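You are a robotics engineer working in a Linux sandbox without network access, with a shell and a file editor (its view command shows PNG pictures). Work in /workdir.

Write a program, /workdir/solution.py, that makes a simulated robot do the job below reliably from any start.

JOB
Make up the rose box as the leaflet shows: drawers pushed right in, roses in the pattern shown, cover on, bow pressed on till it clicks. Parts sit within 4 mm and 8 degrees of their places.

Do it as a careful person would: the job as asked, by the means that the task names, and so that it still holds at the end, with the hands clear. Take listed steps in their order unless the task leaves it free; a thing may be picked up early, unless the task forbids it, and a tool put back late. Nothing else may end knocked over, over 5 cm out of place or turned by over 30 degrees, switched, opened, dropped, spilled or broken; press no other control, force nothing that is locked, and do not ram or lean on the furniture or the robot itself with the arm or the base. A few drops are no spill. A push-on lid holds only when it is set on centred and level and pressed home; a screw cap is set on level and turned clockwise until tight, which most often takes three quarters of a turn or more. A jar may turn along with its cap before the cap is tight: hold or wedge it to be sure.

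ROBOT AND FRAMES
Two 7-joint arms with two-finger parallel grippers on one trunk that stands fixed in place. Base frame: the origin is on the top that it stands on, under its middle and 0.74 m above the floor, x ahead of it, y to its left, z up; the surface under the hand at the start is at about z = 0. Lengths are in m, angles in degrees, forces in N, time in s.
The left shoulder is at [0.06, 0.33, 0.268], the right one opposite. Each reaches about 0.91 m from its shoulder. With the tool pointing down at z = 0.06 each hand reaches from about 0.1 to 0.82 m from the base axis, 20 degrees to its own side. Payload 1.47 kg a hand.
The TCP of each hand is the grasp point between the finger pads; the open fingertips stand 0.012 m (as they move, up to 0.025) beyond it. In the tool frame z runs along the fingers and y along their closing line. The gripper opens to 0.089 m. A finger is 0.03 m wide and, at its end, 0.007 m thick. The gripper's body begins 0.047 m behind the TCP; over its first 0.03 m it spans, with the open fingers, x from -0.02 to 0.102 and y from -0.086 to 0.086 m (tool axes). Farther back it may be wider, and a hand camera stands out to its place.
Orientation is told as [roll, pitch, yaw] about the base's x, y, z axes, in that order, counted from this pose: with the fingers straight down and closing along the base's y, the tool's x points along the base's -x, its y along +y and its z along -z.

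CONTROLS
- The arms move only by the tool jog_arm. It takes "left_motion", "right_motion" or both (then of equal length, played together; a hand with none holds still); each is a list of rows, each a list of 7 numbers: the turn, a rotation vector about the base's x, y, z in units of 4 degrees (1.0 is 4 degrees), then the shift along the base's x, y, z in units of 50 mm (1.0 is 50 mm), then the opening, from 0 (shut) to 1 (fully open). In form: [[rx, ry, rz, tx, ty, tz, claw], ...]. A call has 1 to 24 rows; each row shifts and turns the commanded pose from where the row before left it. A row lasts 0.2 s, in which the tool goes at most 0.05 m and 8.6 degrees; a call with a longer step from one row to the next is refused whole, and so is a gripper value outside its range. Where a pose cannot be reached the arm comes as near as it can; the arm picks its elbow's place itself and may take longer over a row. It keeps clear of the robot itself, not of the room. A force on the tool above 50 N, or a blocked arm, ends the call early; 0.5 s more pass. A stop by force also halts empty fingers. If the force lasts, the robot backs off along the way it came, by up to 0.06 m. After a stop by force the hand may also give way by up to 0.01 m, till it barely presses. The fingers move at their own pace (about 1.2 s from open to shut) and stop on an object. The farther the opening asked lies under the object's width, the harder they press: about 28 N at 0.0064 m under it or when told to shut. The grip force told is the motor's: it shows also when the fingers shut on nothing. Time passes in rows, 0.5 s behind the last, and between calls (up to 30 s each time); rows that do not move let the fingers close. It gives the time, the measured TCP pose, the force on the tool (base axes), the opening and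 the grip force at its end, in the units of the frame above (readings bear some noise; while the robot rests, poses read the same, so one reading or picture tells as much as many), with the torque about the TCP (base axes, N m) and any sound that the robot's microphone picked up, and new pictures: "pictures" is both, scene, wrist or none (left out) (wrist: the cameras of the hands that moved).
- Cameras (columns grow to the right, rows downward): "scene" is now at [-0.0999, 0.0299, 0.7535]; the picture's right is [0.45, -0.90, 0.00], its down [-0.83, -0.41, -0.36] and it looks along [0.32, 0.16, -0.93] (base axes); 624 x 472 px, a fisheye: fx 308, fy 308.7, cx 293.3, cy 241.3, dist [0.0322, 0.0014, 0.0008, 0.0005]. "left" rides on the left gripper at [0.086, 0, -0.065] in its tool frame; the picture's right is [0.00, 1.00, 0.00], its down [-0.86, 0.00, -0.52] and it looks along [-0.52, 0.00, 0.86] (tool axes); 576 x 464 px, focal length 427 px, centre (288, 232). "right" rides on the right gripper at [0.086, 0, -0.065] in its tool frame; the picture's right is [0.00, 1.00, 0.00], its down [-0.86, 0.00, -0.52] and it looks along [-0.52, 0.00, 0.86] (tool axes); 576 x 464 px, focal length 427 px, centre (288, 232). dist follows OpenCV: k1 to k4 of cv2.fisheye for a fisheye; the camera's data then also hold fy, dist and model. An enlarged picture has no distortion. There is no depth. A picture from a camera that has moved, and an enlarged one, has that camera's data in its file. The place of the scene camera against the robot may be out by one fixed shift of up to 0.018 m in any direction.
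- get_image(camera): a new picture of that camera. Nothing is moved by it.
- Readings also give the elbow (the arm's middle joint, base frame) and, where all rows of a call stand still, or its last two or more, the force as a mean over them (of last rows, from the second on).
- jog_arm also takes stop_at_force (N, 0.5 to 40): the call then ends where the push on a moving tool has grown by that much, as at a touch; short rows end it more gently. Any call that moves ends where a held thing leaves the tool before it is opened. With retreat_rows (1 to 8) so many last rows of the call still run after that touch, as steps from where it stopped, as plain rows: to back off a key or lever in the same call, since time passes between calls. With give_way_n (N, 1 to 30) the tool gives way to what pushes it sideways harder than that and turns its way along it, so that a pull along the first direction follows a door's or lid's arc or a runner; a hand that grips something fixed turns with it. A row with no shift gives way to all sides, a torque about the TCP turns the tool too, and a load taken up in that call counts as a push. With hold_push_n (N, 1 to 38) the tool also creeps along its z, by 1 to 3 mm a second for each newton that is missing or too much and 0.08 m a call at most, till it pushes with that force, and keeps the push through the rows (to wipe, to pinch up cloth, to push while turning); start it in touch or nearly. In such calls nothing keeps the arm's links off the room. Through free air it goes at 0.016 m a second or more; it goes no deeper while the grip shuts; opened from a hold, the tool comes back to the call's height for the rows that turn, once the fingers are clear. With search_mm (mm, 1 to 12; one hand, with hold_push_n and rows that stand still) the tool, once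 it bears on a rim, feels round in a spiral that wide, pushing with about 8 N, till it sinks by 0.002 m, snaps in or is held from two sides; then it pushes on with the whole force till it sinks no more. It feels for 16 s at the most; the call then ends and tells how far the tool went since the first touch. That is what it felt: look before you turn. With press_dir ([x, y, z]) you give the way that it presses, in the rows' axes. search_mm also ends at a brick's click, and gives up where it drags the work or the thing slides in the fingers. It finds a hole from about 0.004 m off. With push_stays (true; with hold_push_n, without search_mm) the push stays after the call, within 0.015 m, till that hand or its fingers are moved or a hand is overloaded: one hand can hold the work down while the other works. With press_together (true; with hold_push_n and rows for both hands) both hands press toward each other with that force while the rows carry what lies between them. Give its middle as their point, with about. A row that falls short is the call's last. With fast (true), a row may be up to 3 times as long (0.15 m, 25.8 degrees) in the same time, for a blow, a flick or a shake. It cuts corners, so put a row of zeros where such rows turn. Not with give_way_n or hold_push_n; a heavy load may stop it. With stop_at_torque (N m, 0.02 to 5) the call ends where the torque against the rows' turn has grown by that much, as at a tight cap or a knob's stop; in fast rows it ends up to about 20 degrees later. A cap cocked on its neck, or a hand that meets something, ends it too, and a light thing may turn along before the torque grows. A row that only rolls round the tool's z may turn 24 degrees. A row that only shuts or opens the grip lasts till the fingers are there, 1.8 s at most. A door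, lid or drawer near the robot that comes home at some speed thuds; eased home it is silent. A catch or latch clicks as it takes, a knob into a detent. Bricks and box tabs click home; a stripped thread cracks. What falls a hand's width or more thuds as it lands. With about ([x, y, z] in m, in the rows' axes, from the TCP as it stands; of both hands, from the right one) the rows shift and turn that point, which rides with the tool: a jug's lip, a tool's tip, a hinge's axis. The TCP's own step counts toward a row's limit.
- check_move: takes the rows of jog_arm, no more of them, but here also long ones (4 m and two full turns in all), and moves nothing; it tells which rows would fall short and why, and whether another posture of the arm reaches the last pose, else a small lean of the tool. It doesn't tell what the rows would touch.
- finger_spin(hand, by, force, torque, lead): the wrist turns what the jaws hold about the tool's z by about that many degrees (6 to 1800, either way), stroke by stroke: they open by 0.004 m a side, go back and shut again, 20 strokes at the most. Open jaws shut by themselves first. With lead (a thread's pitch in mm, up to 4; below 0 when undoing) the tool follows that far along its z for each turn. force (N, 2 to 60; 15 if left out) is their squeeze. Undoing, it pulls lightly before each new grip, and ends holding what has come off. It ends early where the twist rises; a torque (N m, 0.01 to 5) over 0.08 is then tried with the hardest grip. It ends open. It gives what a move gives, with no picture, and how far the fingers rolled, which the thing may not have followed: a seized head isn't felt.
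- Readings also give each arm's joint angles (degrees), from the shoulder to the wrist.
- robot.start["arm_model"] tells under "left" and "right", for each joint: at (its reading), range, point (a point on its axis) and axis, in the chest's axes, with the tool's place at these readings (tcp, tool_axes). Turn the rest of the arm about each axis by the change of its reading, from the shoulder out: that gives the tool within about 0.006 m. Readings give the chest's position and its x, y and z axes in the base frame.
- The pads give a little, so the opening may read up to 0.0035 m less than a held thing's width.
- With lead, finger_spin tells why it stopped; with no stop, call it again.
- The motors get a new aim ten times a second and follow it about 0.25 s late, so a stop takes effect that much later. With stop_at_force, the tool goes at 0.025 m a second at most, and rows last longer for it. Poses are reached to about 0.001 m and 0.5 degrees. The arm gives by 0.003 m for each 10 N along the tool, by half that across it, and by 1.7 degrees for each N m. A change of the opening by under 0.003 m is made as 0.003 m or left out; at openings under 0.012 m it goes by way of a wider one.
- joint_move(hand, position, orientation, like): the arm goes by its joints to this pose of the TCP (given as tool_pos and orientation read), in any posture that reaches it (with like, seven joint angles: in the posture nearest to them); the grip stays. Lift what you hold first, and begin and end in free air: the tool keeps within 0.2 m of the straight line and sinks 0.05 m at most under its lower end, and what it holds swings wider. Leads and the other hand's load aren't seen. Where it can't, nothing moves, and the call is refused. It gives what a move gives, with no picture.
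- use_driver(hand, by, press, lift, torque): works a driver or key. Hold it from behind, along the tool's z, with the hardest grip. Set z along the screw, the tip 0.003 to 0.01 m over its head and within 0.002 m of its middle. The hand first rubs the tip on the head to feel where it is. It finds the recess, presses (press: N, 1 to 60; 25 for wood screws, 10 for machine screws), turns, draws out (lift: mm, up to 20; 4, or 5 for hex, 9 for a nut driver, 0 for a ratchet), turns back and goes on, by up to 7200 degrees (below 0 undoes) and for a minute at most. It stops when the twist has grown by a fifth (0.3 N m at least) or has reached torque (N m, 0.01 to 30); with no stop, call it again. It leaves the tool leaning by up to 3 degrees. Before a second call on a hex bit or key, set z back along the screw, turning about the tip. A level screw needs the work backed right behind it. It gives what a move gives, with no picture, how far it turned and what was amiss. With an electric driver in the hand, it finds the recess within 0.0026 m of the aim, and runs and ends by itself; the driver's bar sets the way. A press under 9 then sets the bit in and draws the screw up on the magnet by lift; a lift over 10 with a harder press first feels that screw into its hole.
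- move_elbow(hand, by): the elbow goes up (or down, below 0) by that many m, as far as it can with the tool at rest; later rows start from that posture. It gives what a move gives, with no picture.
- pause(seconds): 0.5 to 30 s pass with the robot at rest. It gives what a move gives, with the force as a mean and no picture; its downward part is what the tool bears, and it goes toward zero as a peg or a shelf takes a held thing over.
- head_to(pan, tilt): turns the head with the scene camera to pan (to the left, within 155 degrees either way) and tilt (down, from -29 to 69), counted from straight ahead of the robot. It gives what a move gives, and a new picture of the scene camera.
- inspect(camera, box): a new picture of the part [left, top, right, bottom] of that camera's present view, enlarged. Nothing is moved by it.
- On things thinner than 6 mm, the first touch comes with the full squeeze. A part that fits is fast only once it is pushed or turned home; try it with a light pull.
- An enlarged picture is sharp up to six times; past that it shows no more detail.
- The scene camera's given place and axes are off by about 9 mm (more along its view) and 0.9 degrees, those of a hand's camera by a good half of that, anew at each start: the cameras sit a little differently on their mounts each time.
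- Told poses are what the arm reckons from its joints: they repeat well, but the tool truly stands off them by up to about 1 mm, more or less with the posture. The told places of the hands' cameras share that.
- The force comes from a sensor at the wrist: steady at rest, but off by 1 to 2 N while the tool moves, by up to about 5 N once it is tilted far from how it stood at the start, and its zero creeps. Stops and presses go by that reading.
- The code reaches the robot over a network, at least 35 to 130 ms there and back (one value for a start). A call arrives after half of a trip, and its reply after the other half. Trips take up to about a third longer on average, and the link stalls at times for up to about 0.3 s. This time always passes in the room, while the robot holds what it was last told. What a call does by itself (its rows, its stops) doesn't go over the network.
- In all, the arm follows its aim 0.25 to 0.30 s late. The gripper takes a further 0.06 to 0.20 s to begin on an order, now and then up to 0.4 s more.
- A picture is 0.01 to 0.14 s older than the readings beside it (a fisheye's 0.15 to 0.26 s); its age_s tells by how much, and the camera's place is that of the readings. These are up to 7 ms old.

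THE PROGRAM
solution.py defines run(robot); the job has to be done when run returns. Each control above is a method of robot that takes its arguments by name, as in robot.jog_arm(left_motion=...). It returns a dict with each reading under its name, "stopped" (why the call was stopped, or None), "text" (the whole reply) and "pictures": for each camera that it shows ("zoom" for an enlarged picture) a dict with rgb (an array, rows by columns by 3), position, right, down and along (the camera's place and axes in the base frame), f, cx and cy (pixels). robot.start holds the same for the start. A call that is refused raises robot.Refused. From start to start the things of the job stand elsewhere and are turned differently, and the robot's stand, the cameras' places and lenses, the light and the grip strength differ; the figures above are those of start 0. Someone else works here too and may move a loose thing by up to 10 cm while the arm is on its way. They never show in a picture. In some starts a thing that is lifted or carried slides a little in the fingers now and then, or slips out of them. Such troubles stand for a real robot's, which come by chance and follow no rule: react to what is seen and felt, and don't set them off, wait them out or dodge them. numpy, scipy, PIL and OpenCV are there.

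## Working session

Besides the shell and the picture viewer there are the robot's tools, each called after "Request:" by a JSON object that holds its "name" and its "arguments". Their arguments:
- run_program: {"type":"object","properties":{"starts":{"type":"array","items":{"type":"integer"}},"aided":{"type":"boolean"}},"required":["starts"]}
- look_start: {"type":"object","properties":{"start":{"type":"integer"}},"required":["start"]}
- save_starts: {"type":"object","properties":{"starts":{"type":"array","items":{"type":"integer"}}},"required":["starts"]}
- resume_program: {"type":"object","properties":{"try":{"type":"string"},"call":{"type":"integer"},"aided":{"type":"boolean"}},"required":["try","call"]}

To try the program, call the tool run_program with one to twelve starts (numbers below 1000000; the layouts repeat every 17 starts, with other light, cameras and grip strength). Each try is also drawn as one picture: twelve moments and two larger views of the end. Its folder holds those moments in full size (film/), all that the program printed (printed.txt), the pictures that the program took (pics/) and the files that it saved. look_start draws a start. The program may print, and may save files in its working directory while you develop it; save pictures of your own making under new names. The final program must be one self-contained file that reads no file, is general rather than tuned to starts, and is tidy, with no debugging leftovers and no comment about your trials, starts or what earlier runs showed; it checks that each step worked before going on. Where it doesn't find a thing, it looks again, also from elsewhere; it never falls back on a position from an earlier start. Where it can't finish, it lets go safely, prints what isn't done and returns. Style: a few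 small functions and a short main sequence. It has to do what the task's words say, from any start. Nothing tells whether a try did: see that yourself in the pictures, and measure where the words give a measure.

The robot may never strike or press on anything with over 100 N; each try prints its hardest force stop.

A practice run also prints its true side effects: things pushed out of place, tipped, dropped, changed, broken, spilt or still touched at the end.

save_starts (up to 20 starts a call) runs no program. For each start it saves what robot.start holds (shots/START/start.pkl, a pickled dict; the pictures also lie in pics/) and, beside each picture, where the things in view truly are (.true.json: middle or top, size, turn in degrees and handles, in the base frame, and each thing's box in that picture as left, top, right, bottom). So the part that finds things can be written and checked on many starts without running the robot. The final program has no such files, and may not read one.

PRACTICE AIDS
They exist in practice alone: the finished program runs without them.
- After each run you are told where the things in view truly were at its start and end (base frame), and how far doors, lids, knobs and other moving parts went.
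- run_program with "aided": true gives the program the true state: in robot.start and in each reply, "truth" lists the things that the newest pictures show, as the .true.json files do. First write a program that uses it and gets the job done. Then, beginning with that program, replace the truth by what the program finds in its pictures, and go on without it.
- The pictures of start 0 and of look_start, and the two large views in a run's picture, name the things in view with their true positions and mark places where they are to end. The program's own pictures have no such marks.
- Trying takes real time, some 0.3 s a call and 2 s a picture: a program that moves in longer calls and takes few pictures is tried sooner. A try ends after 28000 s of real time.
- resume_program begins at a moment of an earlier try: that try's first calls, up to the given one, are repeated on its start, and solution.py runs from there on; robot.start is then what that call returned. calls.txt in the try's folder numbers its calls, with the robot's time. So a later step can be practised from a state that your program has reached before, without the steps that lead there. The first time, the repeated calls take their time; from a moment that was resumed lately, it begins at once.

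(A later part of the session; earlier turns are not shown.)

```bash
cd /workdir && cat src/40_handling.py
```

```text
# ---------------------------------------------------------------- taking and putting down

@dataclass
class Grip:
    """How things of a kind are held."""
    point: tuple  # between the fingers' ends, in the thing's axes
    depth: float  # of that point beyond the TCP
    wide: float  # the gap that clears the thing
    tight: float  # the gap that is asked for to hold it
    width: tuple  # least and most of the gap that holds it
    lift: float  # the height that frees it from where it stands
    spins: range  # turns about its own z that leave it the same


GRIPS = {
    "drawer": Grip((0, -0.033, 0.017), 0.016, 0.071, 0.0515, (0.0535, 0.06), 0.05, range(1)),
    "cover": Grip((0, 0, 0.064), 0.018, 0.04, 0.004, (0.008, 0.018), 0.07, range(0, 360, 180)),
    "bow": Grip((0, 0, 0.019), 0.018, 0.045, 0.008, (0.013, 0.032), 0.04, range(0, 360, 30)),
    **dict.fromkeys(COLOURS, Grip((0, 0, 0), 0.02, 0.05, 0.0266, (0.0288, 0.039), 0.055, range(0, 360, 15))),
}


def seats_for(thing, seats):
    return [seat for seat in seats if SEATS[seat][0] == thing.kind]


def lean(axes):
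    return np.degrees(np.arccos(np.clip(-axes[2, 2], -1, 1)))


def grip_pose(thing, axes):
    grip = GRIPS[thing.kind]
    return thing.place(grip.point) - grip.depth * axes[:, 2], axes


def holds(thing):
    """The ways in which a thing can lie in the hand, each with a cost; the cheapest first."""
    if thing.is_rose:
        nods = range(-60, 61, 15) if thing.tilt < 10 else range(-170, 171, 10)
        angles = [(0.02 * abs(nod) + 0.6 * (nod > 0), 0, nod) for nod in nods]
    else:
        yaws = {"drawer": (90, -90), "cover": range(0, 180, 30), "bow": [0]}[thing.kind]
        nods = (0, 12, -12, 24, -24) if thing.kind == "drawer" else (0, 14, -14)
        angles = [(0.06 * abs(nod), yaw, nod) for nod, yaw in product(nods, yaws)]
    model = Thing(thing.kind, np.zeros(3))
    return [(cost, model.seen_from(*grip_pose(model, tool_axes(yaw, nod)))) for cost, yaw, nod in sorted(angles)]


def tool_pose(held, goal):
    """Where the tool is when what it holds is at a goal."""
    axes = goal.axes @ held.axes.T
    return goal.pos - axes @ held.pos, axes


def tool_poses(held, goal, slope=0.2):
    """The same for each spin that leaves the thing as it is, as far as the fingers point down and close about level."""
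    poses = (tool_pose(held, replace(goal, axes=goal.axes @ turn("Z", spin))) for spin in GRIPS[goal.kind].spins)
    return [(pos, axes) for pos, axes in poses if lean(axes) < 68 and abs(axes[2, 1]) < slope]


def looking_down(axes):
    """Tool axes to look with before a grip: the grip's own, or more upright ones if the camera would look along the table."""
    if axes[2, 0] > -0.1:
        return [axes]
    return [tool_axes(heading(-axes[:, 0]), nod) for nod in ((0,) if axes[2, 0] > -0.45 else (0, -18))]


def take_moves(arm, held, thing):
    grip, moves = GRIPS[thing.kind], []
    target, distance = {"cover": (thing.pos + 0.05 * UP, 0.3), "drawer": (thing.pos + 0.02 * UP, 0.22)}.get(
        thing.kind, (thing.place(grip.point), 0.2))
    skews = (0, 12, -12, 24, -24) if 45 < thing.tilt < 145 else [0]  # a lying rose turns along with the shutting fingers
    for (_, square_axes), skew in product(tool_poses(held, thing, 0.2 + 0.32 * (thing.tilt > 45)), skews):
        pos, axes = grip_pose(thing, turn("Z", skew) @ square_axes)
        cost = 0.06 * abs(skew) + 0.03 * max(lean(axes) - 45, 0) + 4 * abs(axes[2, 1])
        for rank, sighting in enumerate(looking_down(axes)):
            poses = [aimed(sighting, target, distance), (pos + 0.04 * UP, axes), (pos, axes)]
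            moves.append(Move(arm, poses, cost + 0.5 * rank, grip.wide, lift=grip.lift + 0.04))
    return moves


def can_take(arms, thing, ignore):
    return any(best_move(take_moves(arm, held, thing), ignore) for (_, held), arm in product(holds(thing), arms))


def put_moves(arm, held, goal):
    grip = GRIPS[goal.kind]
    return [Move(arm, [(pos + (grip.lift + 0.04) * UP, axes), (pos + 0.012 * UP, axes), (pos, axes)], 0, grip.wide, held)
            for pos, axes in tool_poses(held, goal)]


@dataclass
class Plan:
    """An arm takes a thing so that it lies in the hand in a way that suits a goal."""
    cost: float
    arm: Arm
    thing: Thing
    held: Thing
    goal: object


def can_carry(taking, putting):
    """Whether the arm has a way from the end of one move to the start of the next, with the other arm at its rest."""
    arm, other, (pos, axes) = copy(taking.arm), copy(taking.arm.other), taking.poses[-1]
    lifted = inverse(arm.side, pos + taking.lift * UP, axes)
    arm.other, arm.held = other, putting.held
    arm.readings = other.readings = {**arm.readings, other.side + "_joint angles": other.home.postures[0],
                                     arm.side + "_joint angles": lifted[norm(lifted - taking.postures[0]).argmin()]}
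    return bool(arm.route(putting.postures, []))


def plans(arms, thing, goals, moves_to, ignore=()):
    """Plans to take a thing to one of the goals, where moves_to(arm, held, goal) are the moves that put it there."""
    ignore = [thing, *ignore]
    for (cost, held), arm in product(holds(thing), sorted(arms, key=lambda arm: norm(thing.pos - SHOULDER[arm.side]))):
        taking = best_move(take_moves(arm, held, thing), ignore) if any(moves_to(arm, held, goal) for goal in goals) else None
        for goal in goals if taking else ():
            putting = best_move(moves_to(arm, held, goal), ignore)
            bulky = thing.kind == "cover" and moves_to is put_moves
            if putting and (not bulky or can_carry(taking, putting)):
                yield Plan(cost + taking.cost + putting.cost, arm, thing, held, goal)


def good_plan(options, enough=2.2):
    """The first of the plans that is cheap enough, a bar that drops with each one; else the cheapest, or None."""
    best = None
    for count, option in enumerate(options):
        best = option if best is None or option.cost < best.cost else best
        if best.cost < enough + 0.3 * count:
            break
    return best


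def hover(plan):
    """Brings the open fingers just above a thing, looking twice on the way; gives the thing as it is seen."""
    arm, thing, table = plan.arm, plan.thing, plan.arm.table
    move = begin(take_moves(arm, plan.held, thing), [thing])
    if not move:
        raise Trouble(f"there is no way to a {NAMES[thing.kind]}")
    arm.set_gap(FULL_GAP)
    seen = sight(table, [arm.view()], thing)
    if seen and seen.kind == thing.kind and norm((seen.pos - thing.pos)[:2]) < 0.015:
        swivel = wrap(seen.yaw - thing.yaw, 180) * (thing.kind == "drawer" or 10 < thing.tilt < 150)
        pos, axes = grip_pose(seen, turn("Z", swivel) @ move.poses[-1][1])
        if clearance(placed(hand_balls(FULL_GAP), pos + 0.04 * UP, axes), STAND).min() < 0.03:
            arm.set_gap(move.gap)
        arm.go(pos + 0.04 * UP, axes)
        close = search([arm.view()], [replace(seen, kind="peg") if seen.kind == "cover" else seen], 0.02, 0.0012)[0]
        _say('hover', _err(seen), (close.pos - seen.pos).round(4), round(close.score, 2))
        if close.score > 0.2 and norm(close.pos - seen.pos) < 0.008:
            return table.update(thing, seen.moved((close.pos - seen.pos) * (0.5 if axes[2, 0] > -0.3 else 0)))
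    raise Trouble(f"a {NAMES[thing.kind]} is not where it was")


def take(plan):
    """Takes a thing and lifts it; tells if it did, as the thing may turn out to lie otherwise."""
    arm, grip, thing = plan.arm, GRIPS[plan.thing.kind], hover(plan)
    pos, axes = grip_pose(thing, arm.axes)
    if thing.axes[:, 2] @ plan.thing.axes[:, 2] < 0.9:
        arm.go(arm.pos + 0.05 * UP)
        return False
    arm.set_gap(grip.wide)
    if arm.feel(pos, axes, force=4, expected=0.004) and 0.004 < arm.pos[2] - pos[2] < 0.008:  # a finger grazes it
        arm.feel(pos, axes, force=8)
    if arm.pos[2] > pos[2] + 0.004:
        raise Trouble(f"the fingers met something above a {NAMES[thing.kind]}")
    if not grip.width[0] < arm.set_gap(grip.tight) < grip.width[1]:
        arm.set_gap(grip.wide)
        raise Trouble(f"the fingers missed a {NAMES[thing.kind]}")
    arm.table.things.remove(thing)
    axes = arm.axes.T @ thing.axes
    axes = plan.held.axes if thing.kind == "drawer" else turning(axes[:, 2], axes[:, 2] * [1, 0, 1]) @ axes
    point = (thing.place(grip.point) - arm.pos) @ arm.axes * [1, 0, 1]
    arm.held = replace(thing, pos=point - axes @ grip.point, axes=axes)
    arm.go(arm.pos + grip.lift * UP, step=0.012)
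    arm.go(arm.pos + 0.04 * UP)
    return True


def put_down(arm, goal):
    """Sets what the hand holds on the table; tells if the arm found a way there, and the place free."""
    move = begin(put_moves(arm, arm.held, goal))
    if not move:
        return False
    pos, axes = move.poses[-1]
    if arm.feel(pos - 0.004 * UP, axes) and arm.pos[2] > pos[2] + 0.015:
        arm.table.reserved.append(goal)
        arm.go(*move.poses[0])
        return False
    arm.release(GRIPS[goal.kind].wide)
    arm.table.things.append(goal)
    arm.go(arm.pos + 0.09 * UP, step=0.015)
    return True


def resting_poses(thing):
    """How a thing can rest on the table, at the origin. A rose lies."""
    if thing.is_rose:
        return [Thing(thing.kind, 0.02 * UP, turn("ZY", way, 100 if thing.tilt > 120 else 80)) for way in range(0, 360, 45)]
    yaws = {"drawer": range(0, 360, 45), "cover": (0, 45, 90, 135, thing.yaw), "bow": [0]}[thing.kind]
    return [Thing(thing.kind, np.zeros(3)).turned(yaw) for yaw in yaws]


def spots(table, thing, models, near):
    """Poses for a thing on bare table, well apart from each other; roomy ones near a point and in easy reach first."""
    places = lattice((0.25, 0.6), 0.02) + [0.36, 0.05, 0]
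    options = []
    for model in models:
        room = table.free_room(placed(model.balls(), places, np.eye(3)), [thing], 0.015)
        costs = 4 * norm(places - near) + 8 * (abs(places[:, 0] - 0.375) - 0.125).clip(0)
        costs += 20 * (0.08 - room).clip(0) + 25 * (0.03 - room).clip(0) + 3 * (room < 0.008)
        options += [(cost, model.moved(place)) for cost, place in zip(costs[room > 0.003], places[room > 0.003])]
    given = []
    for _, spot in sorted(options, key=lambda option: option[0]):
        if all(norm(spot.pos - other.pos) > 0.07 or abs(spot.axes - other.axes).max() > 0.9 for other in given):
            given.append(spot)
            yield spot


def relays(bench, thing, onward):
    """Plans that take a thing to bare spots; with onward, their costs include taking it from there to its seat."""
    table, arms = bench.table, bench.free_arms
    seats = seats_for(thing, table.box.open_seats(range(len(SEATS))))[:1]
    for spot in islice(spots(table, thing, resting_poses(thing), at_height(thing.pos + table.box.pos, 0) / 2), 24):
        plan = good_plan(plans(arms, thing, [spot], put_moves))
        rest = plan and onward and good_plan(plans(arms, spot, seats, seat_moves, [thing]), 4)
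        if rest or plan and not onward:
            yield replace(plan, cost=plan.cost + (rest.cost if rest else 0))


def set_aside(bench, thing, onward=True, worst=np.inf):
    """Moves a thing to a bare spot; tells if there was a way to, at less than a cost."""
    plan = can_take(bench.free_arms, thing, [thing]) and good_plan(relays(bench, thing, onward), 7 if onward else 4)
    if not plan or plan.cost > worst:
        return False
    _say('set aside', _err(thing), plan.arm.side, plan.goal.pos.round(2), round(plan.cost, 1), round(lean(plan.held.axes * -1)))
    if take(plan) and not put_down(plan.arm, plan.goal):
        unload(plan.arm)
    return True


def unload(arm):
    """Puts what the hand holds on a bare spot; a rose is stood up only if it can't be laid down, as it may fall over."""
    thing, near = arm.load, at_height(arm.table.box.pos, 0)
    for models in (resting_poses(thing), [Thing(thing.kind, HEAD_TO_TIP * UP)] * thing.is_rose):
        models = [model for model in models if tool_poses(arm.held, model)]
        if any(put_down(arm, spot) for spot in islice(spots(arm.table, thing, models, near), 60)):
            return
    raise Trouble(f"there is no room to put the {NAMES[thing.kind]} down")


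def nudge_moves(table, arms, thing, shift):
    """Moves that bring shut fingers down beside a thing and push it along."""
    way, balls = unit(shift), thing.balls()
    behind = ((balls[:, :3] - thing.pos) @ way - balls[:, 3]).min()
    start = at_height(thing.pos, table.floor(thing.pos) + 0.012) + (behind - 0.024) * way
    for arm, yaw, nod in product(arms, range(0, 360, 90), (0, 15, -15, 30, -30)):
        axes = tool_axes(heading(way) + yaw, nod)
        tips = (start + 0.1 * UP, start, start + shift + 0.012 * way)
        yield Move(arm, [(tip - 0.022 * axes[:, 2], axes) for tip in tips], 0.02 * abs(nod) + 0.5 * (yaw % 180 == 0), 0)


def nudge(table, arms, thing):
    """Pushes a thing that can't be taken toward where it can."""
    balls, solids, options = thing.balls(), table.solids([thing]), []
    for angle, length in product(range(0, 360, 90 if thing.kind == "drawer" else 30), (0.04, 0.08, 0.12)):
        shift = turn("Z", thing.yaw + angle) @ [length, 0, 0]
        way = placed(balls, shift * np.linspace(0, 1, 7)[:, None], np.eye(3))
        gaps, room = clearance(way, solids).min(1), table.free_room(way[-1], [thing])
        if gaps.min() > min(gaps[0], 0.003) - 0.003 and room > -0.002:
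            options.append((8 * length + 40 * (0.05 - room).clip(0), shift))
    shifts = (shift for _, shift in sorted(options, key=lambda option: option[0]))
    shifts = list(islice((shift for shift in shifts if best_move(nudge_moves(table, arms, thing, shift), [thing])), 6))
    if not shifts:
        raise Trouble(f"a {NAMES[thing.kind]} is out of reach")
    shift = next((shift for shift in shifts if can_take(arms, thing.moved(shift), [thing])), shifts[0])
    _say('nudge', _err(thing), shift.round(3), len(shifts))
    move = begin(nudge_moves(table, arms, thing, shift), [thing])
    if move:
        arm, (start, axes), (end, _) = move.arm, *move.poses[1:]
        arm.set_gap(0)
        if not arm.feel(start, axes):
            arm.feel(end, axes, force=6)
            table.update(thing, thing.moved(shift))
```

```bash
cd /workdir && cat src/20_arm.py
```

```text
# ---------------------------------------------------------------- arms

@dataclass(eq=False)
class Move:
    """A way to do a step: the arm travels to the first pose and jogs through the others."""
    arm: "Arm"
    poses: list
    cost: float = 0.0
    gap: float = FULL_GAP
    held: Thing = None  # what the hand holds, in its tool axes
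    lift: float = 0.0  # by which the arm goes up from the last pose, if it doesn't go back the way it came
    postures: np.ndarray = None


def hand_with(gap, held):
    return np.r_[hand_balls(gap), held.balls()] if held else hand_balls(gap)


def closeness(move, solids):
    """A cost for bringing the hand, and what it holds on the way to the last pose, near to things."""
    hands = [hand_with(move.gap, move.held)] * max(len(move.poses) - 1, 1) + [hand_balls(move.gap)]
    balls = np.concatenate([placed(hand, *pose) for hand, pose in zip(hands, move.poses)])
    gaps = np.min([clearance(balls, solids), clearance(balls, COLUMNS) - 0.014, balls[:, 2] - balls[:, 3] + 0.003], 0)
    cost = 25 * (0.008 - gaps).clip(0).sum() + 300 * (-gaps).clip(0).sum()
    cost += min(5.0, 60 * (0.005 - move.arm.table.clutter_gaps(balls)).clip(0).sum())
    return cost if gaps.min() > -0.003 else np.inf


def likeness(move, other):
    """Whether two moves end in much the same pose of the same arm."""
    (pos, axes), (other_pos, other_axes) = move.poses[-1], other.poses[-1]
    return move.arm is other.arm and norm(pos - other_pos) < 0.02 and abs(axes - other_axes).max() < 0.4


def ranked(moves, ignore=()):
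    """Those of the moves that can be made, the cheapest first in closeness to things and in posture."""
    moves = [move for move in moves if all(norm(pos - SHOULDER[move.arm.side]) < 0.88 for pos, _ in move.poses)]
    solids = moves[0].arm.table.solids(ignore) if moves else []
    for move in moves:
        move.cost += closeness(move, solids) + 0.1 * (1 - move.arm.axes[:, 0] @ move.poses[0][1][:, 0])
        move.cost += 2.5 * sum(likeness(move, failed) for failed in move.arm.table.failed)
    waiting, ready = sorted((move for move in moves if move.cost < WORST_COST), key=lambda move: move.cost), []
    while waiting or ready:
        if waiting and not (ready and ready[0].cost < waiting[0].cost + 0.6):
            move = waiting.pop(0)
            move.cost += move.arm.choose_postures(move, solids)
            ready = sorted(ready + [move] * int(move.cost < WORST_COST), key=lambda move: move.cost)
        else:
            yield ready.pop(0)


def best_move(moves, ignore=()):
    return next(ranked(moves, ignore), None)


class Arm:
    """One arm with its hand and its camera."""

    def __init__(self, side, robot, readings, table):
        self.side, self.robot, self.readings, self.table = side, robot, readings, table
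        self.other = None
        self.asked_gap, self.held = FULL_GAP, None
        self.home, self.resting = None, False
        self.clicked = False  # whether a click was heard in a move of this arm
        self.camera = Camera()

    pos = property(lambda self: np.array(self.readings[self.side + "_tool_pos"]))
    axes = property(lambda self: turn("xyz", *self.readings[self.side + "_orientation"]) @ tool_axes(0))
    joints = property(lambda self: np.array(self.readings[self.side + "_joint angles"]))
    gap = property(lambda self: self.readings[self.side + "_finger_gap"])
    load = property(lambda self: self.held.carried(self.pos, self.axes))

    def call(self, control, **arguments):
        """Uses a control; tells why it was stopped, if it was."""
        self.readings.update(getattr(self.robot, control)(**arguments))
        self.resting = False
        self.clicked |= any(sound in self.readings["text"].partition("heard")[2] for sound in ("snap", "click"))
        for arm in (self, self.other):
            if arm.held and arm.gap < arm.asked_gap + 0.0018:
                kind, arm.held = arm.held.kind, None
                raise Trouble(f"the {arm.side} hand has lost hold of the {NAMES[kind]}")
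        return self.readings["stopped"]

    def nears_wall(self, pos, axes):
        """Whether the elbow, which the robot places itself in a jog, would drift against a wall."""
        gaps = clearance(arm_balls(self.side, follow(self.side, self.joints, pos, axes))[:, 3:], self.table.walls).min(1)
        return gaps.min() < min(gaps[0] - 0.002, 0)

    def jog(self, pos=None, axes=None, step=0.03, rows=1, **options):
        """Goes straight to a pose; tells why it was stopped, if it was."""
        pos, axes = self.pos if pos is None else pos, self.axes if axes is None else axes
        if self.nears_wall(pos, axes):
            raise Trouble(f"the {self.side} elbow would come too near to a wall")
        shift, spin = pos - self.pos, Rotation.from_matrix(axes @ self.axes.T).as_rotvec(degrees=True)
        count = int(np.ceil(max(rows, norm(shift) / step, norm(spin) / 6)))
        row = [float(v) for v in (*spin / count / 4, *shift / count / 0.05, self.asked_gap / FULL_GAP)]
        for done in range(0, count, 24):
            stopped = self.call("jog_arm", **{self.side + "_motion": [row] * min(24, count - done)}, **options)
            if stopped:
                return stopped
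        return None

    def go(self, pos, axes=None, step=0.03):
        """Goes a short way to a pose through free air; by the joints, where the elbow has to be kept off a wall."""
        axes = self.axes if axes is None else axes
        if self.nears_wall(pos, axes):
            choices = inverse(self.side, pos, axes)
            choices = choices[clearance(arm_balls(self.side, choices)[:, 3:], self.table.walls).min(1) > 0]
            if len(choices) and self.swing(choices[norm(choices - self.joints).argmin()], pos, axes):
                return
        for _ in range(2):
            stopped = self.jog(pos, axes, step)
            if norm(self.pos - pos) < 0.004:
                return
            if stopped and "left the tool" not in stopped:
                break
        raise Trouble(f"the {self.side} arm was held up")

    def feel(self, pos, axes=None, force=3.0, step=0.005, expected=0.008):
        """Goes slowly toward a pose; tells whether it touched something.

        Farther from the pose than a touch is expected, it takes two stops at one place to count as one.
        """
        for attempt in range(4):
            before = self.pos
            if not self.jog(pos, axes, step, stop_at_force=force):
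                return False
            if "blocked" in self.readings["stopped"]:
                raise Trouble(f"the {self.side} arm was held up")
            if norm(self.pos - pos) < expected or attempt and norm(self.pos - before) < 0.003:
                break
        return True

    def set_gap(self, gap):
        """Asks the fingers for a gap and gives the one that they reach."""
        if abs(gap - self.asked_gap) > 1e-4:
            self.asked_gap = gap
            self.jog()
        return self.gap

    def lowest(self):
        """The height of the fingers' lowest point."""
        balls = placed(hand_balls(self.gap), self.pos, self.axes)
        return (balls[:, 2] - balls[:, 3]).min()

    def release(self, gap):
        thing, self.held = self.load, None
        self.set_gap(gap)
        return thing

    def hide_in(self, view):
        """Marks the arm and what it holds as not seen."""
        own = view.camera is self.camera
        model = hand_balls(self.gap)
        hand = placed(model, self.pos, self.axes)
        chain = np.r_[arm_balls(self.side, self.joints)[0], hand[[4, 3, 0]]]
        for link in range(3 if own else len(chain) - 1):
            view.hide(chain[link:link + 2])
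        for side in (-1, 1):
            view.hide(hand[(side * model[:, 1] > 0) & (model[:, 0] < 0.05) & (model[:, 2] > -0.06)])
        if self.held and not (own and (self.held.is_rose or self.held.kind == "cover")):
            view.hide(self.load.balls() + [0, 0, 0, 0.004])

    def view(self):
        view = View(self.camera, self.robot.get_image(camera=self.side)["pictures"][self.side])
        hide_robot(view, (self, self.other))
        return view

    def balls(self, joints):
        hand = placed(hand_with(self.gap, self.held), *forward(self.side, joints)[2:])
        return np.r_[arm_balls(self.side, joints)[0], hand[0], [[*SHOULDER[self.side], 0.075]]]

    def link_gaps(self, joints, solids, other_joints):
        """For rows of joint angles: the least room between the links and the room or the robot."""
        links = arm_balls(self.side, joints)
        hand = hand_balls(FULL_GAP)
        hand = placed(hand[hand[:, 3] > 0.014], *forward(self.side, joints)[2:])
        return np.min([clearance(links[:, 3:], solids).min(1), (links[:, 3:, 2] - links[:, 3:, 3]).min(1) - 0.03,
                       ball_gaps(np.concatenate([links, hand], 1), self.other.balls(other_joints)) - 0.03,
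                       ball_gaps(hand, links[:, :4]) - 0.008, ball_gaps(links[:, -1:], links[:, :3]) + 0.02,
                       ball_gaps(hand, links[:, 6:8]) - 0.012, clearance(hand, [BEHIND]).min(1),
                       clearance(links[:, 3:], MAST).min(1) - 0.018], axis=0)

    def posture_cost(self, joints, solids):
        gaps = self.link_gaps(joints, solids, self.other.home.postures[0] if self.other.home else self.other.joints)
        limit = np.minimum(joints - JOINT_RANGE[0], JOINT_RANGE[1] - joints).min(1)
        elbow = forward(self.side, joints)[0]
        return (np.where(gaps < 0, np.inf, 25 * (0.04 - gaps).clip(0)) + 0.12 * (15 - limit).clip(0)
                + 4 * (0.57 - elbow[:, 2]) + 0.004 * abs(joints[:, [2, 4]]).sum(1) + 0.04 * (55 - joints[:, 3]).clip(0)
                + 0.04 * (-45 - joints[:, 1]).clip(0))

    def choose_postures(self, move, solids):
        """Ranks the postures to begin a move in, and gives the cost of the best.

        In a jog the robot picks the posture itself, taken here as the nearest one. Where that one is not clear,
        another can be had at a cost, except on the way to the last pose.
        """
        stops, (pos, axes) = [], move.poses[-1]
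        for pose in [(pos + move.lift * UP, axes)] * bool(move.lift) + move.poses[::-1]:
            choices = inverse(self.side, *pose)
            if not len(choices):
                return np.inf
            stops.insert(0, (choices, self.posture_cost(choices, solids)))
        first, cost = joints, _ = stops[0]
        for number, (choices, costs) in enumerate(stops[1:] + ([] if move.lift else stops[-2::-1]), 2):
            steps = norm(joints[:, None] - choices[None])
            costs = costs + 0.03 * (steps - 60).clip(0) + 2 * (steps > steps.min(1, keepdims=True))
            picks = (steps + 1000 * (np.isinf(costs) & (number != len(move.poses)))).argmin(1)
            cost, joints = np.maximum(cost, costs[np.arange(len(picks)), picks]), choices[picks]
        cost = cost + 0.001 * abs(first - self.joints).sum(1)
        order = np.argsort(cost)
        move.postures = first[order[cost[order] < cost.min() + 1]][:18:3]
        return cost.min()

    def margins(self, joints):
        """For rows of joint angles: by how much the hand and the links keep more than their distance from things."""
        solids, poses = self.table.solids(), forward(self.side, joints)[2:]
        hand = placed(hand_with(self.gap, self.held), *poses)
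        load = placed(self.held.balls() if self.held else np.zeros((1, 4)), *poses)
        return np.array([clearance(hand, solids).min(1) - 0.02, self.table.clutter_gaps(hand).min(1) - 0.01,
                         hand[..., 2].min(1) - 0.155, self.link_gaps(joints, solids, self.other.joints) - 0.01,
                         ball_gaps(load, arm_balls(self.side, joints)[:, :4]) - 0.04,
                         ball_gaps(load, self.other.balls(self.other.joints)) - 0.04])

    def way_is_clear(self, start, end):
        """Whether a move by the joints stays near the straight line, and no nearer to things than at its ends."""
        def keeps_distance(joints):
            margins = self.margins(joints)
            return (margins.min(1) > margins[:, [0, -1]].min(1).clip(None, 0) - 0.004).all()

        joints = np.linspace(start, end, 17)
        _, _, pos, axes = forward(self.side, joints)
        off_line = norm(pos[:, None] - np.linspace(pos[0], pos[-1], 17)).min(1).max()
        if off_line > 0.18 or pos[:, 2].min() < pos[[0, -1], 2].min() - 0.04 or not keeps_distance(joints):
            return False
        ups = unit(np.linspace(axes[0, 2], axes[-1, 2], 17))  # with a load, the robot tilts the tool evenly instead
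        rocking = norm(axes[:, 2] - ups).max()
        if not self.held or rocking < 0.02:
            return True
        return rocking < 0.25 and keeps_distance([follow(self.side, posture, place, frame @ turning(up, frame[2]))[-1]
                                                  for posture, place, frame, up in zip(joints, pos, axes, ups)])

    def swing(self, joints, pos, axes):
        """A move by the joints; tells whether the robot made it, and in that posture."""
        orientation = Rotation.from_matrix(axes @ tool_axes(0)).as_euler("xyz", degrees=True)
        try:
            stopped = self.call("joint_move", hand=self.side, position=pos.tolist(),
                                orientation=orientation.tolist(), like=joints.tolist())
        except self.robot.Refused:
            return False
        if stopped:
            if "force" in stopped:
                self.table.struck.append(Block(self.pos - 0.1 * self.axes[:, 2], (0, 0, 0), radius=0.05))
            raise Trouble(f"the {self.side} arm was held up")
        return norm(np.subtract(*forward(self.side, [joints, self.joints])[0])) < 0.04

    def vias(self, goal):
        """Postures that may lead round things: above here and above the goal, high ones, and some in between."""
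        vias, ends = [], np.array([self.joints, goal])
        for joints, pos, axes in zip(ends, *forward(self.side, ends)[2:]):
            for frame in [axes] + [tool_axes(heading(-axes[:, 0]))] * bool(self.held):
                above = inverse(self.side, pos + 0.1 * UP, frame)
                vias += list(above[np.argsort(norm(above - joints))[:1]])
        turns = [heading(pos - SHOULDER[self.side]) * JOINT_SIGN[self.side][0] for pos in forward(self.side, ends)[2]]
        for (lean, bend), base, roll in product(((-15, 110), (5, 75)), (np.mean(turns), *turns, 0), ends[:, 6]):
            vias.append([base, lean, 0, bend, 0, 180 - lean - bend, roll])
        between = np.linspace(*ends, 60) + np.random.default_rng(0).normal([0, -5, 0, -15, 0, 15, 0], 18, (60, 7))
        vias = np.vstack([vias, between[between[:, 1] > min(-45, *ends[:, 1])].clip(*JOINT_RANGE)])
        return vias[(self.margins(vias).T >= self.margins(ends).min(1).clip(None, 0)).all(1)]

    def route(self, goals, barred):
        """The postures along a short and clear way to one of the goals, none of them barred; empty if there is none."""
        nodes = np.vstack([self.joints, goals, self.vias(goals[0])])
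        lengths = norm((nodes[:, None] - nodes[None]) * [1, 1, 1, 1, 1, 1, 0.4]) + 40
        ahead = np.r_[0, 3 * np.arange(len(goals)), lengths[len(goals) + 1:, 1:len(goals) + 1].min(1)]
        done = {i for i, node in enumerate(nodes) if i and any(abs(node - posture).max() < 3 for posture in barred)}
        queue, checks = [(0.0, [0])], 0
        while queue and checks < 500:
            cost, way = heappop(queue)
            last = way[-1]
            if last in done:
                continue
            checks += 1
            if last == 0 or self.way_is_clear(*nodes[way[-2:]]):
                if 0 < last <= len(goals):
                    return list(nodes[way[1:]])
                done.add(last)
                for node in set(range(len(nodes))) - done:
                    heappush(queue, (cost - ahead[last] + lengths[last, node] + ahead[node], way + [node]))
        return []

    def travel(self, move):
        """Takes the arm through free air to the first pose of a move; tells whether it got there."""
        barred = []
        while len(barred) < 4:
            way = self.route(move.postures, barred)
            poses = [[part[0] for part in forward(self.side, via)[2:]] for via in way[:-1]] + move.poses[:1]
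            refused = next((joints for joints, pose in zip(way, poses) if not self.swing(joints, *pose)), None)
            if refused is None:
                return bool(way)
            barred.append(refused)
        return False

    def rise(self, height):
        if self.pos[2] < height - 0.002:
            above = at_height(self.pos, height)
            if self.nears_wall(above, self.axes):
                return self.go(above)
            self.jog(above, step=0.01, stop_at_force=15)

    def choose_home(self):
        """Picks a place to rest: high, to the arm's own side and away from the box."""
        outward = -JOINT_SIGN[self.side][0]
        options = []
        for angle, spin in product(range(-15, 91, 15), (45, 90)):
            pos = at_height(SHOULDER[self.side], 0.41) + turn("Z", outward * angle) @ [0.41, 0, 0]
            near = max(0, 0.6 - norm(pos[:2] - self.table.box.pos[:2])) if self.table.box else 0
            cost = 8 * near + abs(angle - (0 if self.side == "left" else 30)) / 60
            options.append(Move(self, [(pos, tool_axes(outward * (angle + spin)))], cost, self.gap, self.held))
        self.home, self.resting = best_move(options) or self.home, False

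    def rest(self):
        if not self.resting and not self.travel(self.home):
            raise Trouble(f"the {self.side} arm finds no way to its rest")
        self.resting = True


def hide_robot(view, arms):
    for arm in arms:
        arm.hide_in(view)
    for solid in MAST:
        view.hide(solid.corners())


def begin(moves, ignore=()):
    """Takes an arm to the first pose of the best move that it finds a way to; gives that move, or None."""
    for move in islice(ranked(moves, ignore), 4):
        move.arm.other.rest()
        move.arm.table.move = move
        if move.arm.travel(move):
            return move
        move.arm.table.failed.append(move)
    return None


def aimed(axes, target, distance, slant=CAMERA_TILT):
    """The tool's pose in which its camera sees the target, at that slant to the fingers."""
    return target - axes @ (CAMERA_PLACE + distance * turn("Y", -slant)[:, 2]), axes


def look_moves(arms, target, distance, elevations=(88, 72, 59), yaws=range(0, 360, 30)):
    """Moves that point a free hand's camera at a target, clear of the other things and of the row of leaflets."""
    table = arms[0].table
    row = Block(table.all("leaflet")[0].pos + SHEET @ [0.148, 0, 0], (0.152, 2, 0.003), SHEET)
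    for elevation, yaw in product(elevations, yaws):
        pose = aimed(tool_axes(yaw, elevation - 90 + CAMERA_TILT), target, distance)
        hand = placed(hand_balls(FULL_GAP), *pose)
        if clearance(hand, [row]).min() > 0.025 and table.clutter_gaps(hand).min() > 0:
            yield from (Move(arm, [pose], 0.03 * abs(elevation - elevations[0]) + 0.3 * arm.resting)
                        for arm in arms if not arm.held)


def look(moves):
    """The picture from the best of some moves, or None if none can be made."""
    move = begin(moves)
    return move and move.arm.view()
```

```bash
cd /workdir && cat src/60_room.py src/90_main.py src/17_table.py
```

```text
# ---------------------------------------------------------------- room for the drawers

def lanes(box):
    """The room that the drawers need in front of the empty slots."""
    return [Thing("lane", box.place([SEATS[seat][1][0], -BOX_HALF[1] - 0.064, 0]), box.axes)
            for seat in box.open_seats(STAGES["drawers"])]


def drag_moves(arms, box, shift):
    """Moves that set open fingers on the foam and slide the box along the table."""
    top = box.place([0, 0, FOAM_Z + finger_reach(FULL_GAP)])
    return [Move(arm, [(place, tool_axes(yaw)) for place in (top + 0.09 * UP, top, top + shift)])
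            for arm, yaw in product(arms, range(0, 360, 30))]


def drag_box(table, arms, goal):
    """Slides the box to a place."""
    table.box_place = table.box.pos if table.box_place is None else table.box_place
    for _ in range(3):
        box = look_at_box(table, arms)
        shift = goal - box.pos
        move = norm(shift) > 0.008 and begin(drag_moves(arms, box, shift), [box])
        if not move:
            return
        arm, (top, axes) = move.arm, move.poses[1]
        arm.set_gap(FULL_GAP)
        arm.go(top + 0.02 * UP, axes)
        if not arm.feel(top - 0.008 * UP) or arm.pos[2] > top[2] + 0.008:
            raise Trouble("the fingers miss the top of the box")
        arm.jog(rows=4, hold_push_n=10)
        arm.jog(arm.pos + shift * (1 + 0.004 / norm(shift)), step=0.006, hold_push_n=10)
        table.update(box, box.moved(shift))
        arm.go(at_height(arm.pos, top[2] + 0.09))


def clearings(table):
    """Shifts of the box, each with a cost and with the loose things that are then in the way; the cheapest first."""
    box, shifts = table.box, lattice((0.18, 0.18), 0.015)
    front = placed(np.vstack([lane.balls() for lane in lanes(box)]), shifts, np.eye(3))
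    body = placed(box.balls()[::2], shifts[:, None] * np.linspace(0.25, 1, 4)[:, None], np.eye(3))
    body, moved = body.reshape(len(shifts), -1, 4), norm(shifts) > 0.001
    costs = 12 * norm(shifts) + 1.0 * moved
    loose = [thing for thing in table.things if thing.kind in NAMES and table.floor(thing.pos) != RACK_Z]
    for balls, counts in ((front, True), (body, moved)):
        costs += np.where(counts & (table.free_room(balls, loose + [box]) < 0.002), np.inf, 0)
    blocks = np.zeros((len(shifts), len(loose)), bool)
    for i, thing in enumerate(loose):
        fingers = [Block(thing.place(GRIPS["drawer"].point), (0.05, 0.01, 0.03), thing.axes)] * (thing.kind == "drawer")
        near = clearance(box.balls(), thing.solids() + fingers).min()
        blocks[:, i] = moved & (clearance(body, thing.solids() + fingers).min(1) < min(0.015, near))
        blocks[:, i] |= (thing.kind != "drawer") & (clearance(front, thing.solids()).min(1) < 0.012)
        costs += blocks[:, i] * {"cover": 3.0, "drawer": 1.5, "bow": 1.5}.get(thing.kind, 2.0)
    for i in np.argsort(costs)[:np.isfinite(costs).sum()]:
        yield costs[i], shifts[i], [thing for thing, blocking in zip(loose, blocks[i]) if blocking]


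def drawer_cost(arm, shift, blockers):
    """What it costs an arm to fit the drawers once the box is shifted and some things are out of the way."""
    table, box = arm.table, arm.table.box
    drawers, moves = table.all("drawer"), []
    if norm(shift) > 0.001:
        moves.append(best_move(drag_moves([arm], box, shift), blockers + [box]))
    shifted = table.update(box, box.moved(shift))
    for seat in box.open_seats(STAGES["drawers"]):
        options = [replace(move, cost=cost) for cost, held in holds(Thing("drawer", MIDDLE))
                   for move in seat_moves(arm, held, seat)]
        moves.append(all(moves) and best_move(options, blockers + drawers))
    table.update(shifted, box)
    far = sum(norm((drawer.pos - SHOULDER[arm.side])[:2]) > 0.72 for drawer in drawers)
    return sum(move.cost - 1 for move in moves) + 4 * far if all(moves) else np.inf


def choose_room(bench):
    """The cheapest shift of the box for the drawers to go in, the things in the way, and the arm for the work."""
    best, tried = None, []
    bench.table.reserved = []
    for cost, shift, blockers in clearings(bench.table):
        if len(tried) > 30 or (best and best[0] < cost + 1):
            break
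        if all(norm(shift - other) > 0.025 for other in tried):
            tried.append(shift)
            for arm in bench.free_arms:
                total = cost + drawer_cost(arm, shift, blockers)
                best = (total, shift, blockers, arm) if total < (best[0] if best else np.inf) else best
    if not best:
        raise Trouble("there is no room for the drawers to go in")
    _say('room', round(best[0], 1), best[1].round(3), _fmt(best[2]), best[3].side, len(tried))
    return best[1:]


def clear_away(bench, thing, helper):
    """Sets a thing aside, or has the helping arm hold it up; tells if there was a way to."""
    lifting = not helper.held and good_plan(plans([helper], thing, [thing], put_moves))
    if not (lifting and thing.is_rose) and set_aside(bench, thing, onward=False):
        return True
    if lifting:
        take(lifting)
    return bool(lifting)


def make_room(bench):
    """Takes things out of the way and shifts the box, so that the drawers can go in."""
    table = bench.table
    (shift, blockers, worker), box = choose_room(bench), table.box
    table.reserved = [box.moved(share * shift) for share in (0, 0.5, 1)] + lanes(box.moved(shift))
    for _ in range(len(blockers) + 2):
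        blockers = [thing for thing in table.all(*NAMES) if any(norm(thing.pos - old.pos) < 0.015 for old in blockers)]
        blockers.sort(key=lambda thing: thing.kind not in ("drawer", "bow"))
        if blockers and not any(clear_away(bench, thing, worker.other) for thing in blockers):
            work_free(bench, blockers[0])
    if norm(shift) > 0.001:
        drag_box(table, [worker], box.pos + shift)


def work_free(bench, thing):
    """Slides the box away from a thing that can't be taken, or pushes the thing; all has to be looked at anew then."""
    table, box, arms = bench.table, bench.table.box, bench.free_arms
    table.reserved = []
    beside = lanes(box) and clearance(thing.balls(), box.solids()).min() < 0.05
    for shift in sorted(lattice((0.06, 0.06), 0.02), key=norm)[1:] if beside else ():
        shifted = table.update(box, box.moved(shift))
        helps = table.free_room(shifted.balls(), [shifted]) > 0.002 and can_take(arms, thing, [thing])
        table.update(shifted, box)
        if helps:
            drag_box(table, arms, shifted.pos + 0.005 * unit(shift))
            break
    else:
        nudge(table, arms, thing)
    raise Trouble(f"a {NAMES[thing.kind]} had to be worked free")


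def restore_room(bench):
    """Slides the box back to where it stood, if the way is free."""
    table = bench.table
    table.reserved = []
    if table.box_place is not None:
        shift = table.box_place - table.box.pos
        way = placed(table.box.balls(), shift * np.linspace(0.25, 1, 4)[:, None], np.eye(3))
        free = np.cumprod(clearance(way, table.solids([table.box])).min(1) > 0.002).sum() / 4
        if free * norm(shift) > 0.025:
            drag_box(table, bench.free_arms, table.box.pos + free * shift)
        table.box_place = None


# ---------------------------------------------------------------- the job

def fit(arm, seats):
    """Fits the part that an arm holds into one of the seats; tells if the arm could get there."""
    for seat in seats_for(arm.held, seats):
        move = begin(seat_moves(arm, arm.held, seat))
        if move:
            FITTERS[arm.held.kind](arm, seat, move.poses[-1][1])
            return True
    return False


def fetch(bench, seats):
    """Takes a part for one of the seats, the most awkward first, or else moves one to a better place."""
    table = bench.table
    parts = [thing for thing in table.things if seats_for(thing, seats)]
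    loose = [part for part in parts if table.floor(part.pos) != RACK_Z]
    awkward = [part for part in loose if part.tilt > 10
               and all(other.tilt > 10 or norm(other.pos - part.pos) > 0.14 for other in loose)]
    parts.sort(key=lambda part: (part not in awkward, part not in loose, part.tilt > 10, norm(part.pos - table.box.pos)))
    if not parts:
        raise Trouble(f"no {NAMES[SEATS[seats[0]][0]]} is to be seen")
    for part in parts:
        plan = good_plan(plans(bench.free_arms, part, seats_for(part, seats), seat_moves))
        if plan and plan.cost > 7 and set_aside(bench, part, worst=plan.cost + 0.5):
            return
        if plan:
            _say('plan', _err(part), plan.arm.side, plan.goal, round(plan.cost, 1), round(lean(plan.held.axes * -1)))
            if part.kind in ("drawer", "cover"):
                look_at_box(table, [plan.arm])
            if take(plan) and not fit(plan.arm, [plan.goal]):
                unload(plan.arm)
            return
    if len(bench.free_arms) == 1:
        unload(bench.free_arms[0].other)
    elif not any(set_aside(bench, part) for part in parts):
        work_free(bench, parts[0])


def complete(bench, seats):
    """Fills the seats of one stage."""
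    for _ in range(3 * len(seats) + 2):
        for seat in list(bench.table.box.ajar):
            push_drawer(bench.table, bench.free_arms, seat)
        empty = bench.table.box.open_seats(seats)
        if not empty:
            return
        holding = [arm for arm in bench.arms if arm.held]
        if not any(fit(arm, empty) for arm in holding):
            for arm in holding:
                if seats_for(arm.held, empty) or not bench.table.reserved:
                    unload(arm)
            fetch(bench, empty)
    raise Trouble("a part does not go to its seat")


def assemble(bench):
    if not bench.free_arms:
        unload(min(bench.arms, key=lambda arm: (arm.held.kind == "cover", arm.held.is_rose)))
    survey(bench)
    if lanes(bench.table.box):
        make_room(bench)
    complete(bench, STAGES["drawers"])
    restore_room(bench)
    for seats in STAGES.values():
        complete(bench, seats)


def back_off(bench):
    for arm in bench.arms:
        arm.rise(0.2)
        if not arm.held:
            arm.set_gap(FULL_GAP)


def empty_hands(bench):
    back_off(bench)
    for arm in bench.arms:
        if arm.held:
            unload(arm)


def let_go(bench):
    """Lowers what the hands hold till it touches something, and lets go of it there."""
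    for arm in bench.arms:
        if arm.held:
            arm.feel(at_height(arm.pos, 0.02))
            arm.release(GRIPS[arm.held.kind].wide)


def leave(bench):
    """Puts down what the hands still hold, and takes them out of the way."""
    for step in (empty_hands, empty_hands, let_go, back_off, Bench.rest):
        try:
            step(bench)
        except (Trouble, bench.robot.Refused) as trouble:
            print(f"While leaving: {trouble}.")


def run(robot):
    bench, setbacks = Bench(robot), Counter()
    while len(bench.filled) < len(SEATS) and setbacks[len(bench.filled)] < 8:
        try:
            back_off(bench)
            assemble(bench)
        except (Trouble, robot.Refused) as trouble:
            print(f"Looking again: {trouble}.")
            setbacks[len(bench.filled)] += 1
            bench.table.failed += [bench.table.move] if bench.table.move else []
    leave(bench)
    undone = [name for name, seats in STAGES.items() if not bench.filled.issuperset(seats)]
    print(f"Not done: {', '.join(undone)}." if undone else "The rose box is made up.")


# ---------------------------------------------------------------- the table

def wall(way, room):
    return Block((2 + room) * np.array(way), (2, 2, 2))


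class Table:
    """What is known of the table: the job's things, the walls, and where anything else stands."""
    CELL = 0.005

    def __init__(self):
        self.things = []
        self.walls = [wall((1, 0, 0), 0.68), wall((0, 1, 0), LEAST_ROOM), wall((0, -1, 0), 2)]  # until they are seen
        self.struck = []  # places where a hand has met something unseen
        self.reserved = []  # room that has to stay free, as things
        self.box_place = None  # where the box stood before it was shifted
        self.move, self.failed = None, []  # the move that was begun last, and those that did not work out
        self.grid = square(np.array([0.38, 0.22, 0]), 164, self.CELL)[72:258]
        self.eye = UP  # of the scene camera
        self.known, self.clutter = np.zeros((2, *self.grid.shape[:2]), bool)
        self.to_clutter = self.to_unknown = np.ones(self.known.shape)

    box = property(lambda self: next(iter(self.all("box")), None))

    def all(self, *kinds):
        return [thing for thing in self.things if thing.kind in kinds]

    def update(self, old, new):
        self.things[self.things.index(old)] = new
        return new

    def solids(self, ignore=()):
        things = [solid for thing in self.things if thing not in ignore for solid in thing.solids()]
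        return STAND + self.walls + self.struck + things

    def floor(self, point):
        """The height of what a thing at this place would lie on."""
        tops = [0.0]
        for thing in self.all("box", "rack", "cover"):
            half = BODIES[thing.kind][0][1]
            if (abs(thing.local(point)[:2]) < np.add(half[:2], 0.005)).all():
                tops.append(thing.pos[2] + half[2])
        return max(tops)

    def find_walls(self, view, margin):
        """A wall stands where the table's colour gives way to the wall's for good, behind or to a side."""
        view, xs, ys = view.without(self.things, 0.02), self.grid[:, 0, 0], self.grid[0, :, 1]
        behind = np.array([view.sample("wall", self.grid), view.sample("seen", self.grid)])
        left = behind[:, (xs > -0.02) & (xs < 0.72)].transpose(0, 2, 1)
        sides = (behind, xs, (1, 0, 0)), (left, ys, (0, 1, 0)), (left[:, ::-1], -ys[::-1], (0, -1, 0))
        for i, ((colour, seen), places, way) in enumerate(sides):
            shown = ndimage.minimum_filter1d(seen, 12, axis=0) > 0.9
            rises = ndimage.correlate1d(colour, np.repeat([-1, 1], 6) / 6, axis=0) * shown
            share = ndimage.uniform_filter1d(((colour * seen).sum(1) + 1) / (seen.sum(1) + 1), 5)
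            lasts = np.r_[np.minimum.accumulate(share[::-1])[::-1][6:], np.ones(6)] > 0.35
            rise = rises.sum(1) / (shown.sum(1) + 10) * (places > (0.62 if way[0] else 0.42)) * lasts
            if rise.max() > 0.25:
                self.walls[i] = wall(way, max(places[rise.argmax()] - margin, LEAST_ROOM))

    def map_clutter(self, views, keep=True):
        """Notes what the scene view and further ones show besides the job's things, where that is not yet known."""
        known, clutter, self.eye = self.known.copy(), self.clutter.copy(), views[0].eye
        to_walls = clearance(np.insert(self.grid, 3, 0.02, -1), self.walls)
        for view in (view.without(self.things, 0.014) for view in views):
            fresh = (view.sample("seen", self.grid) > 0.99) & ~known
            marks = (view.sample("other", self.grid) > 0.5) & (to_walls > 0)
            marks |= (view.sample("wall", self.grid) < 0.3) & (to_walls < -0.08)
            clutter |= ndimage.binary_opening(ndimage.binary_closing(marks & fresh, np.ones((3, 3))), np.ones((3, 3)))
            known |= fresh | (to_walls < 0)
        for thing in self.things:
            known |= clearance(np.insert(self.grid + thing.pos[2] * UP, 3, 0.018, -1), thing.solids()) < 0
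        unknown = ndimage.binary_opening(~known, np.ones((5, 5))) | (self.grid[..., 0] < -0.03)
        joined = cv2.morphologyEx(np.uint8(clutter), cv2.MORPH_CLOSE, np.ones((19, 9))) > 0
        self.to_clutter, self.to_unknown = (ndimage.distance_transform_edt(~area) * self.CELL for area in (joined, unknown))
        if keep:
            self.known, self.clutter = known, clutter

    def room(self, balls, distances):
        cells = np.moveaxis((balls[..., :2] - self.grid[0, 0, :2]) / self.CELL, -1, 0)
        return ndimage.map_coordinates(distances, cells, order=1, mode="nearest") - balls[..., 3]

    def clutter_gaps(self, balls):
        """How far balls are from the other things, which may reach up as far as they hide the table from the scene camera."""
        low = (balls[..., 2:3] - balls[..., 3:]).clip(0, 0.3)
        behind = np.concatenate([balls[..., :3] + (balls[..., :3] - self.eye) * low / (self.eye[2] - low), balls[..., 3:]], -1)
        return np.max([self.room(balls, self.to_clutter), self.room(behind, self.to_clutter) - 0.01, low[..., 0] - 0.28], 0)

    def free_room(self, balls, ignore=(), berth=0.0):
        """How much bare table there is round each of some rows of balls; what wasn't seen counts in part.

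        The other things are taken to be wider by a berth, as their pale parts don't show against the table.
        """
        solids = self.solids(ignore) + [solid for thing in self.reserved for solid in thing.solids()]
        return np.min([clearance(balls, solids), self.room(balls, self.to_clutter) - berth,
                       (self.room(balls, self.to_unknown) + 0.01).clip(0.005)], axis=(0, -1))
```

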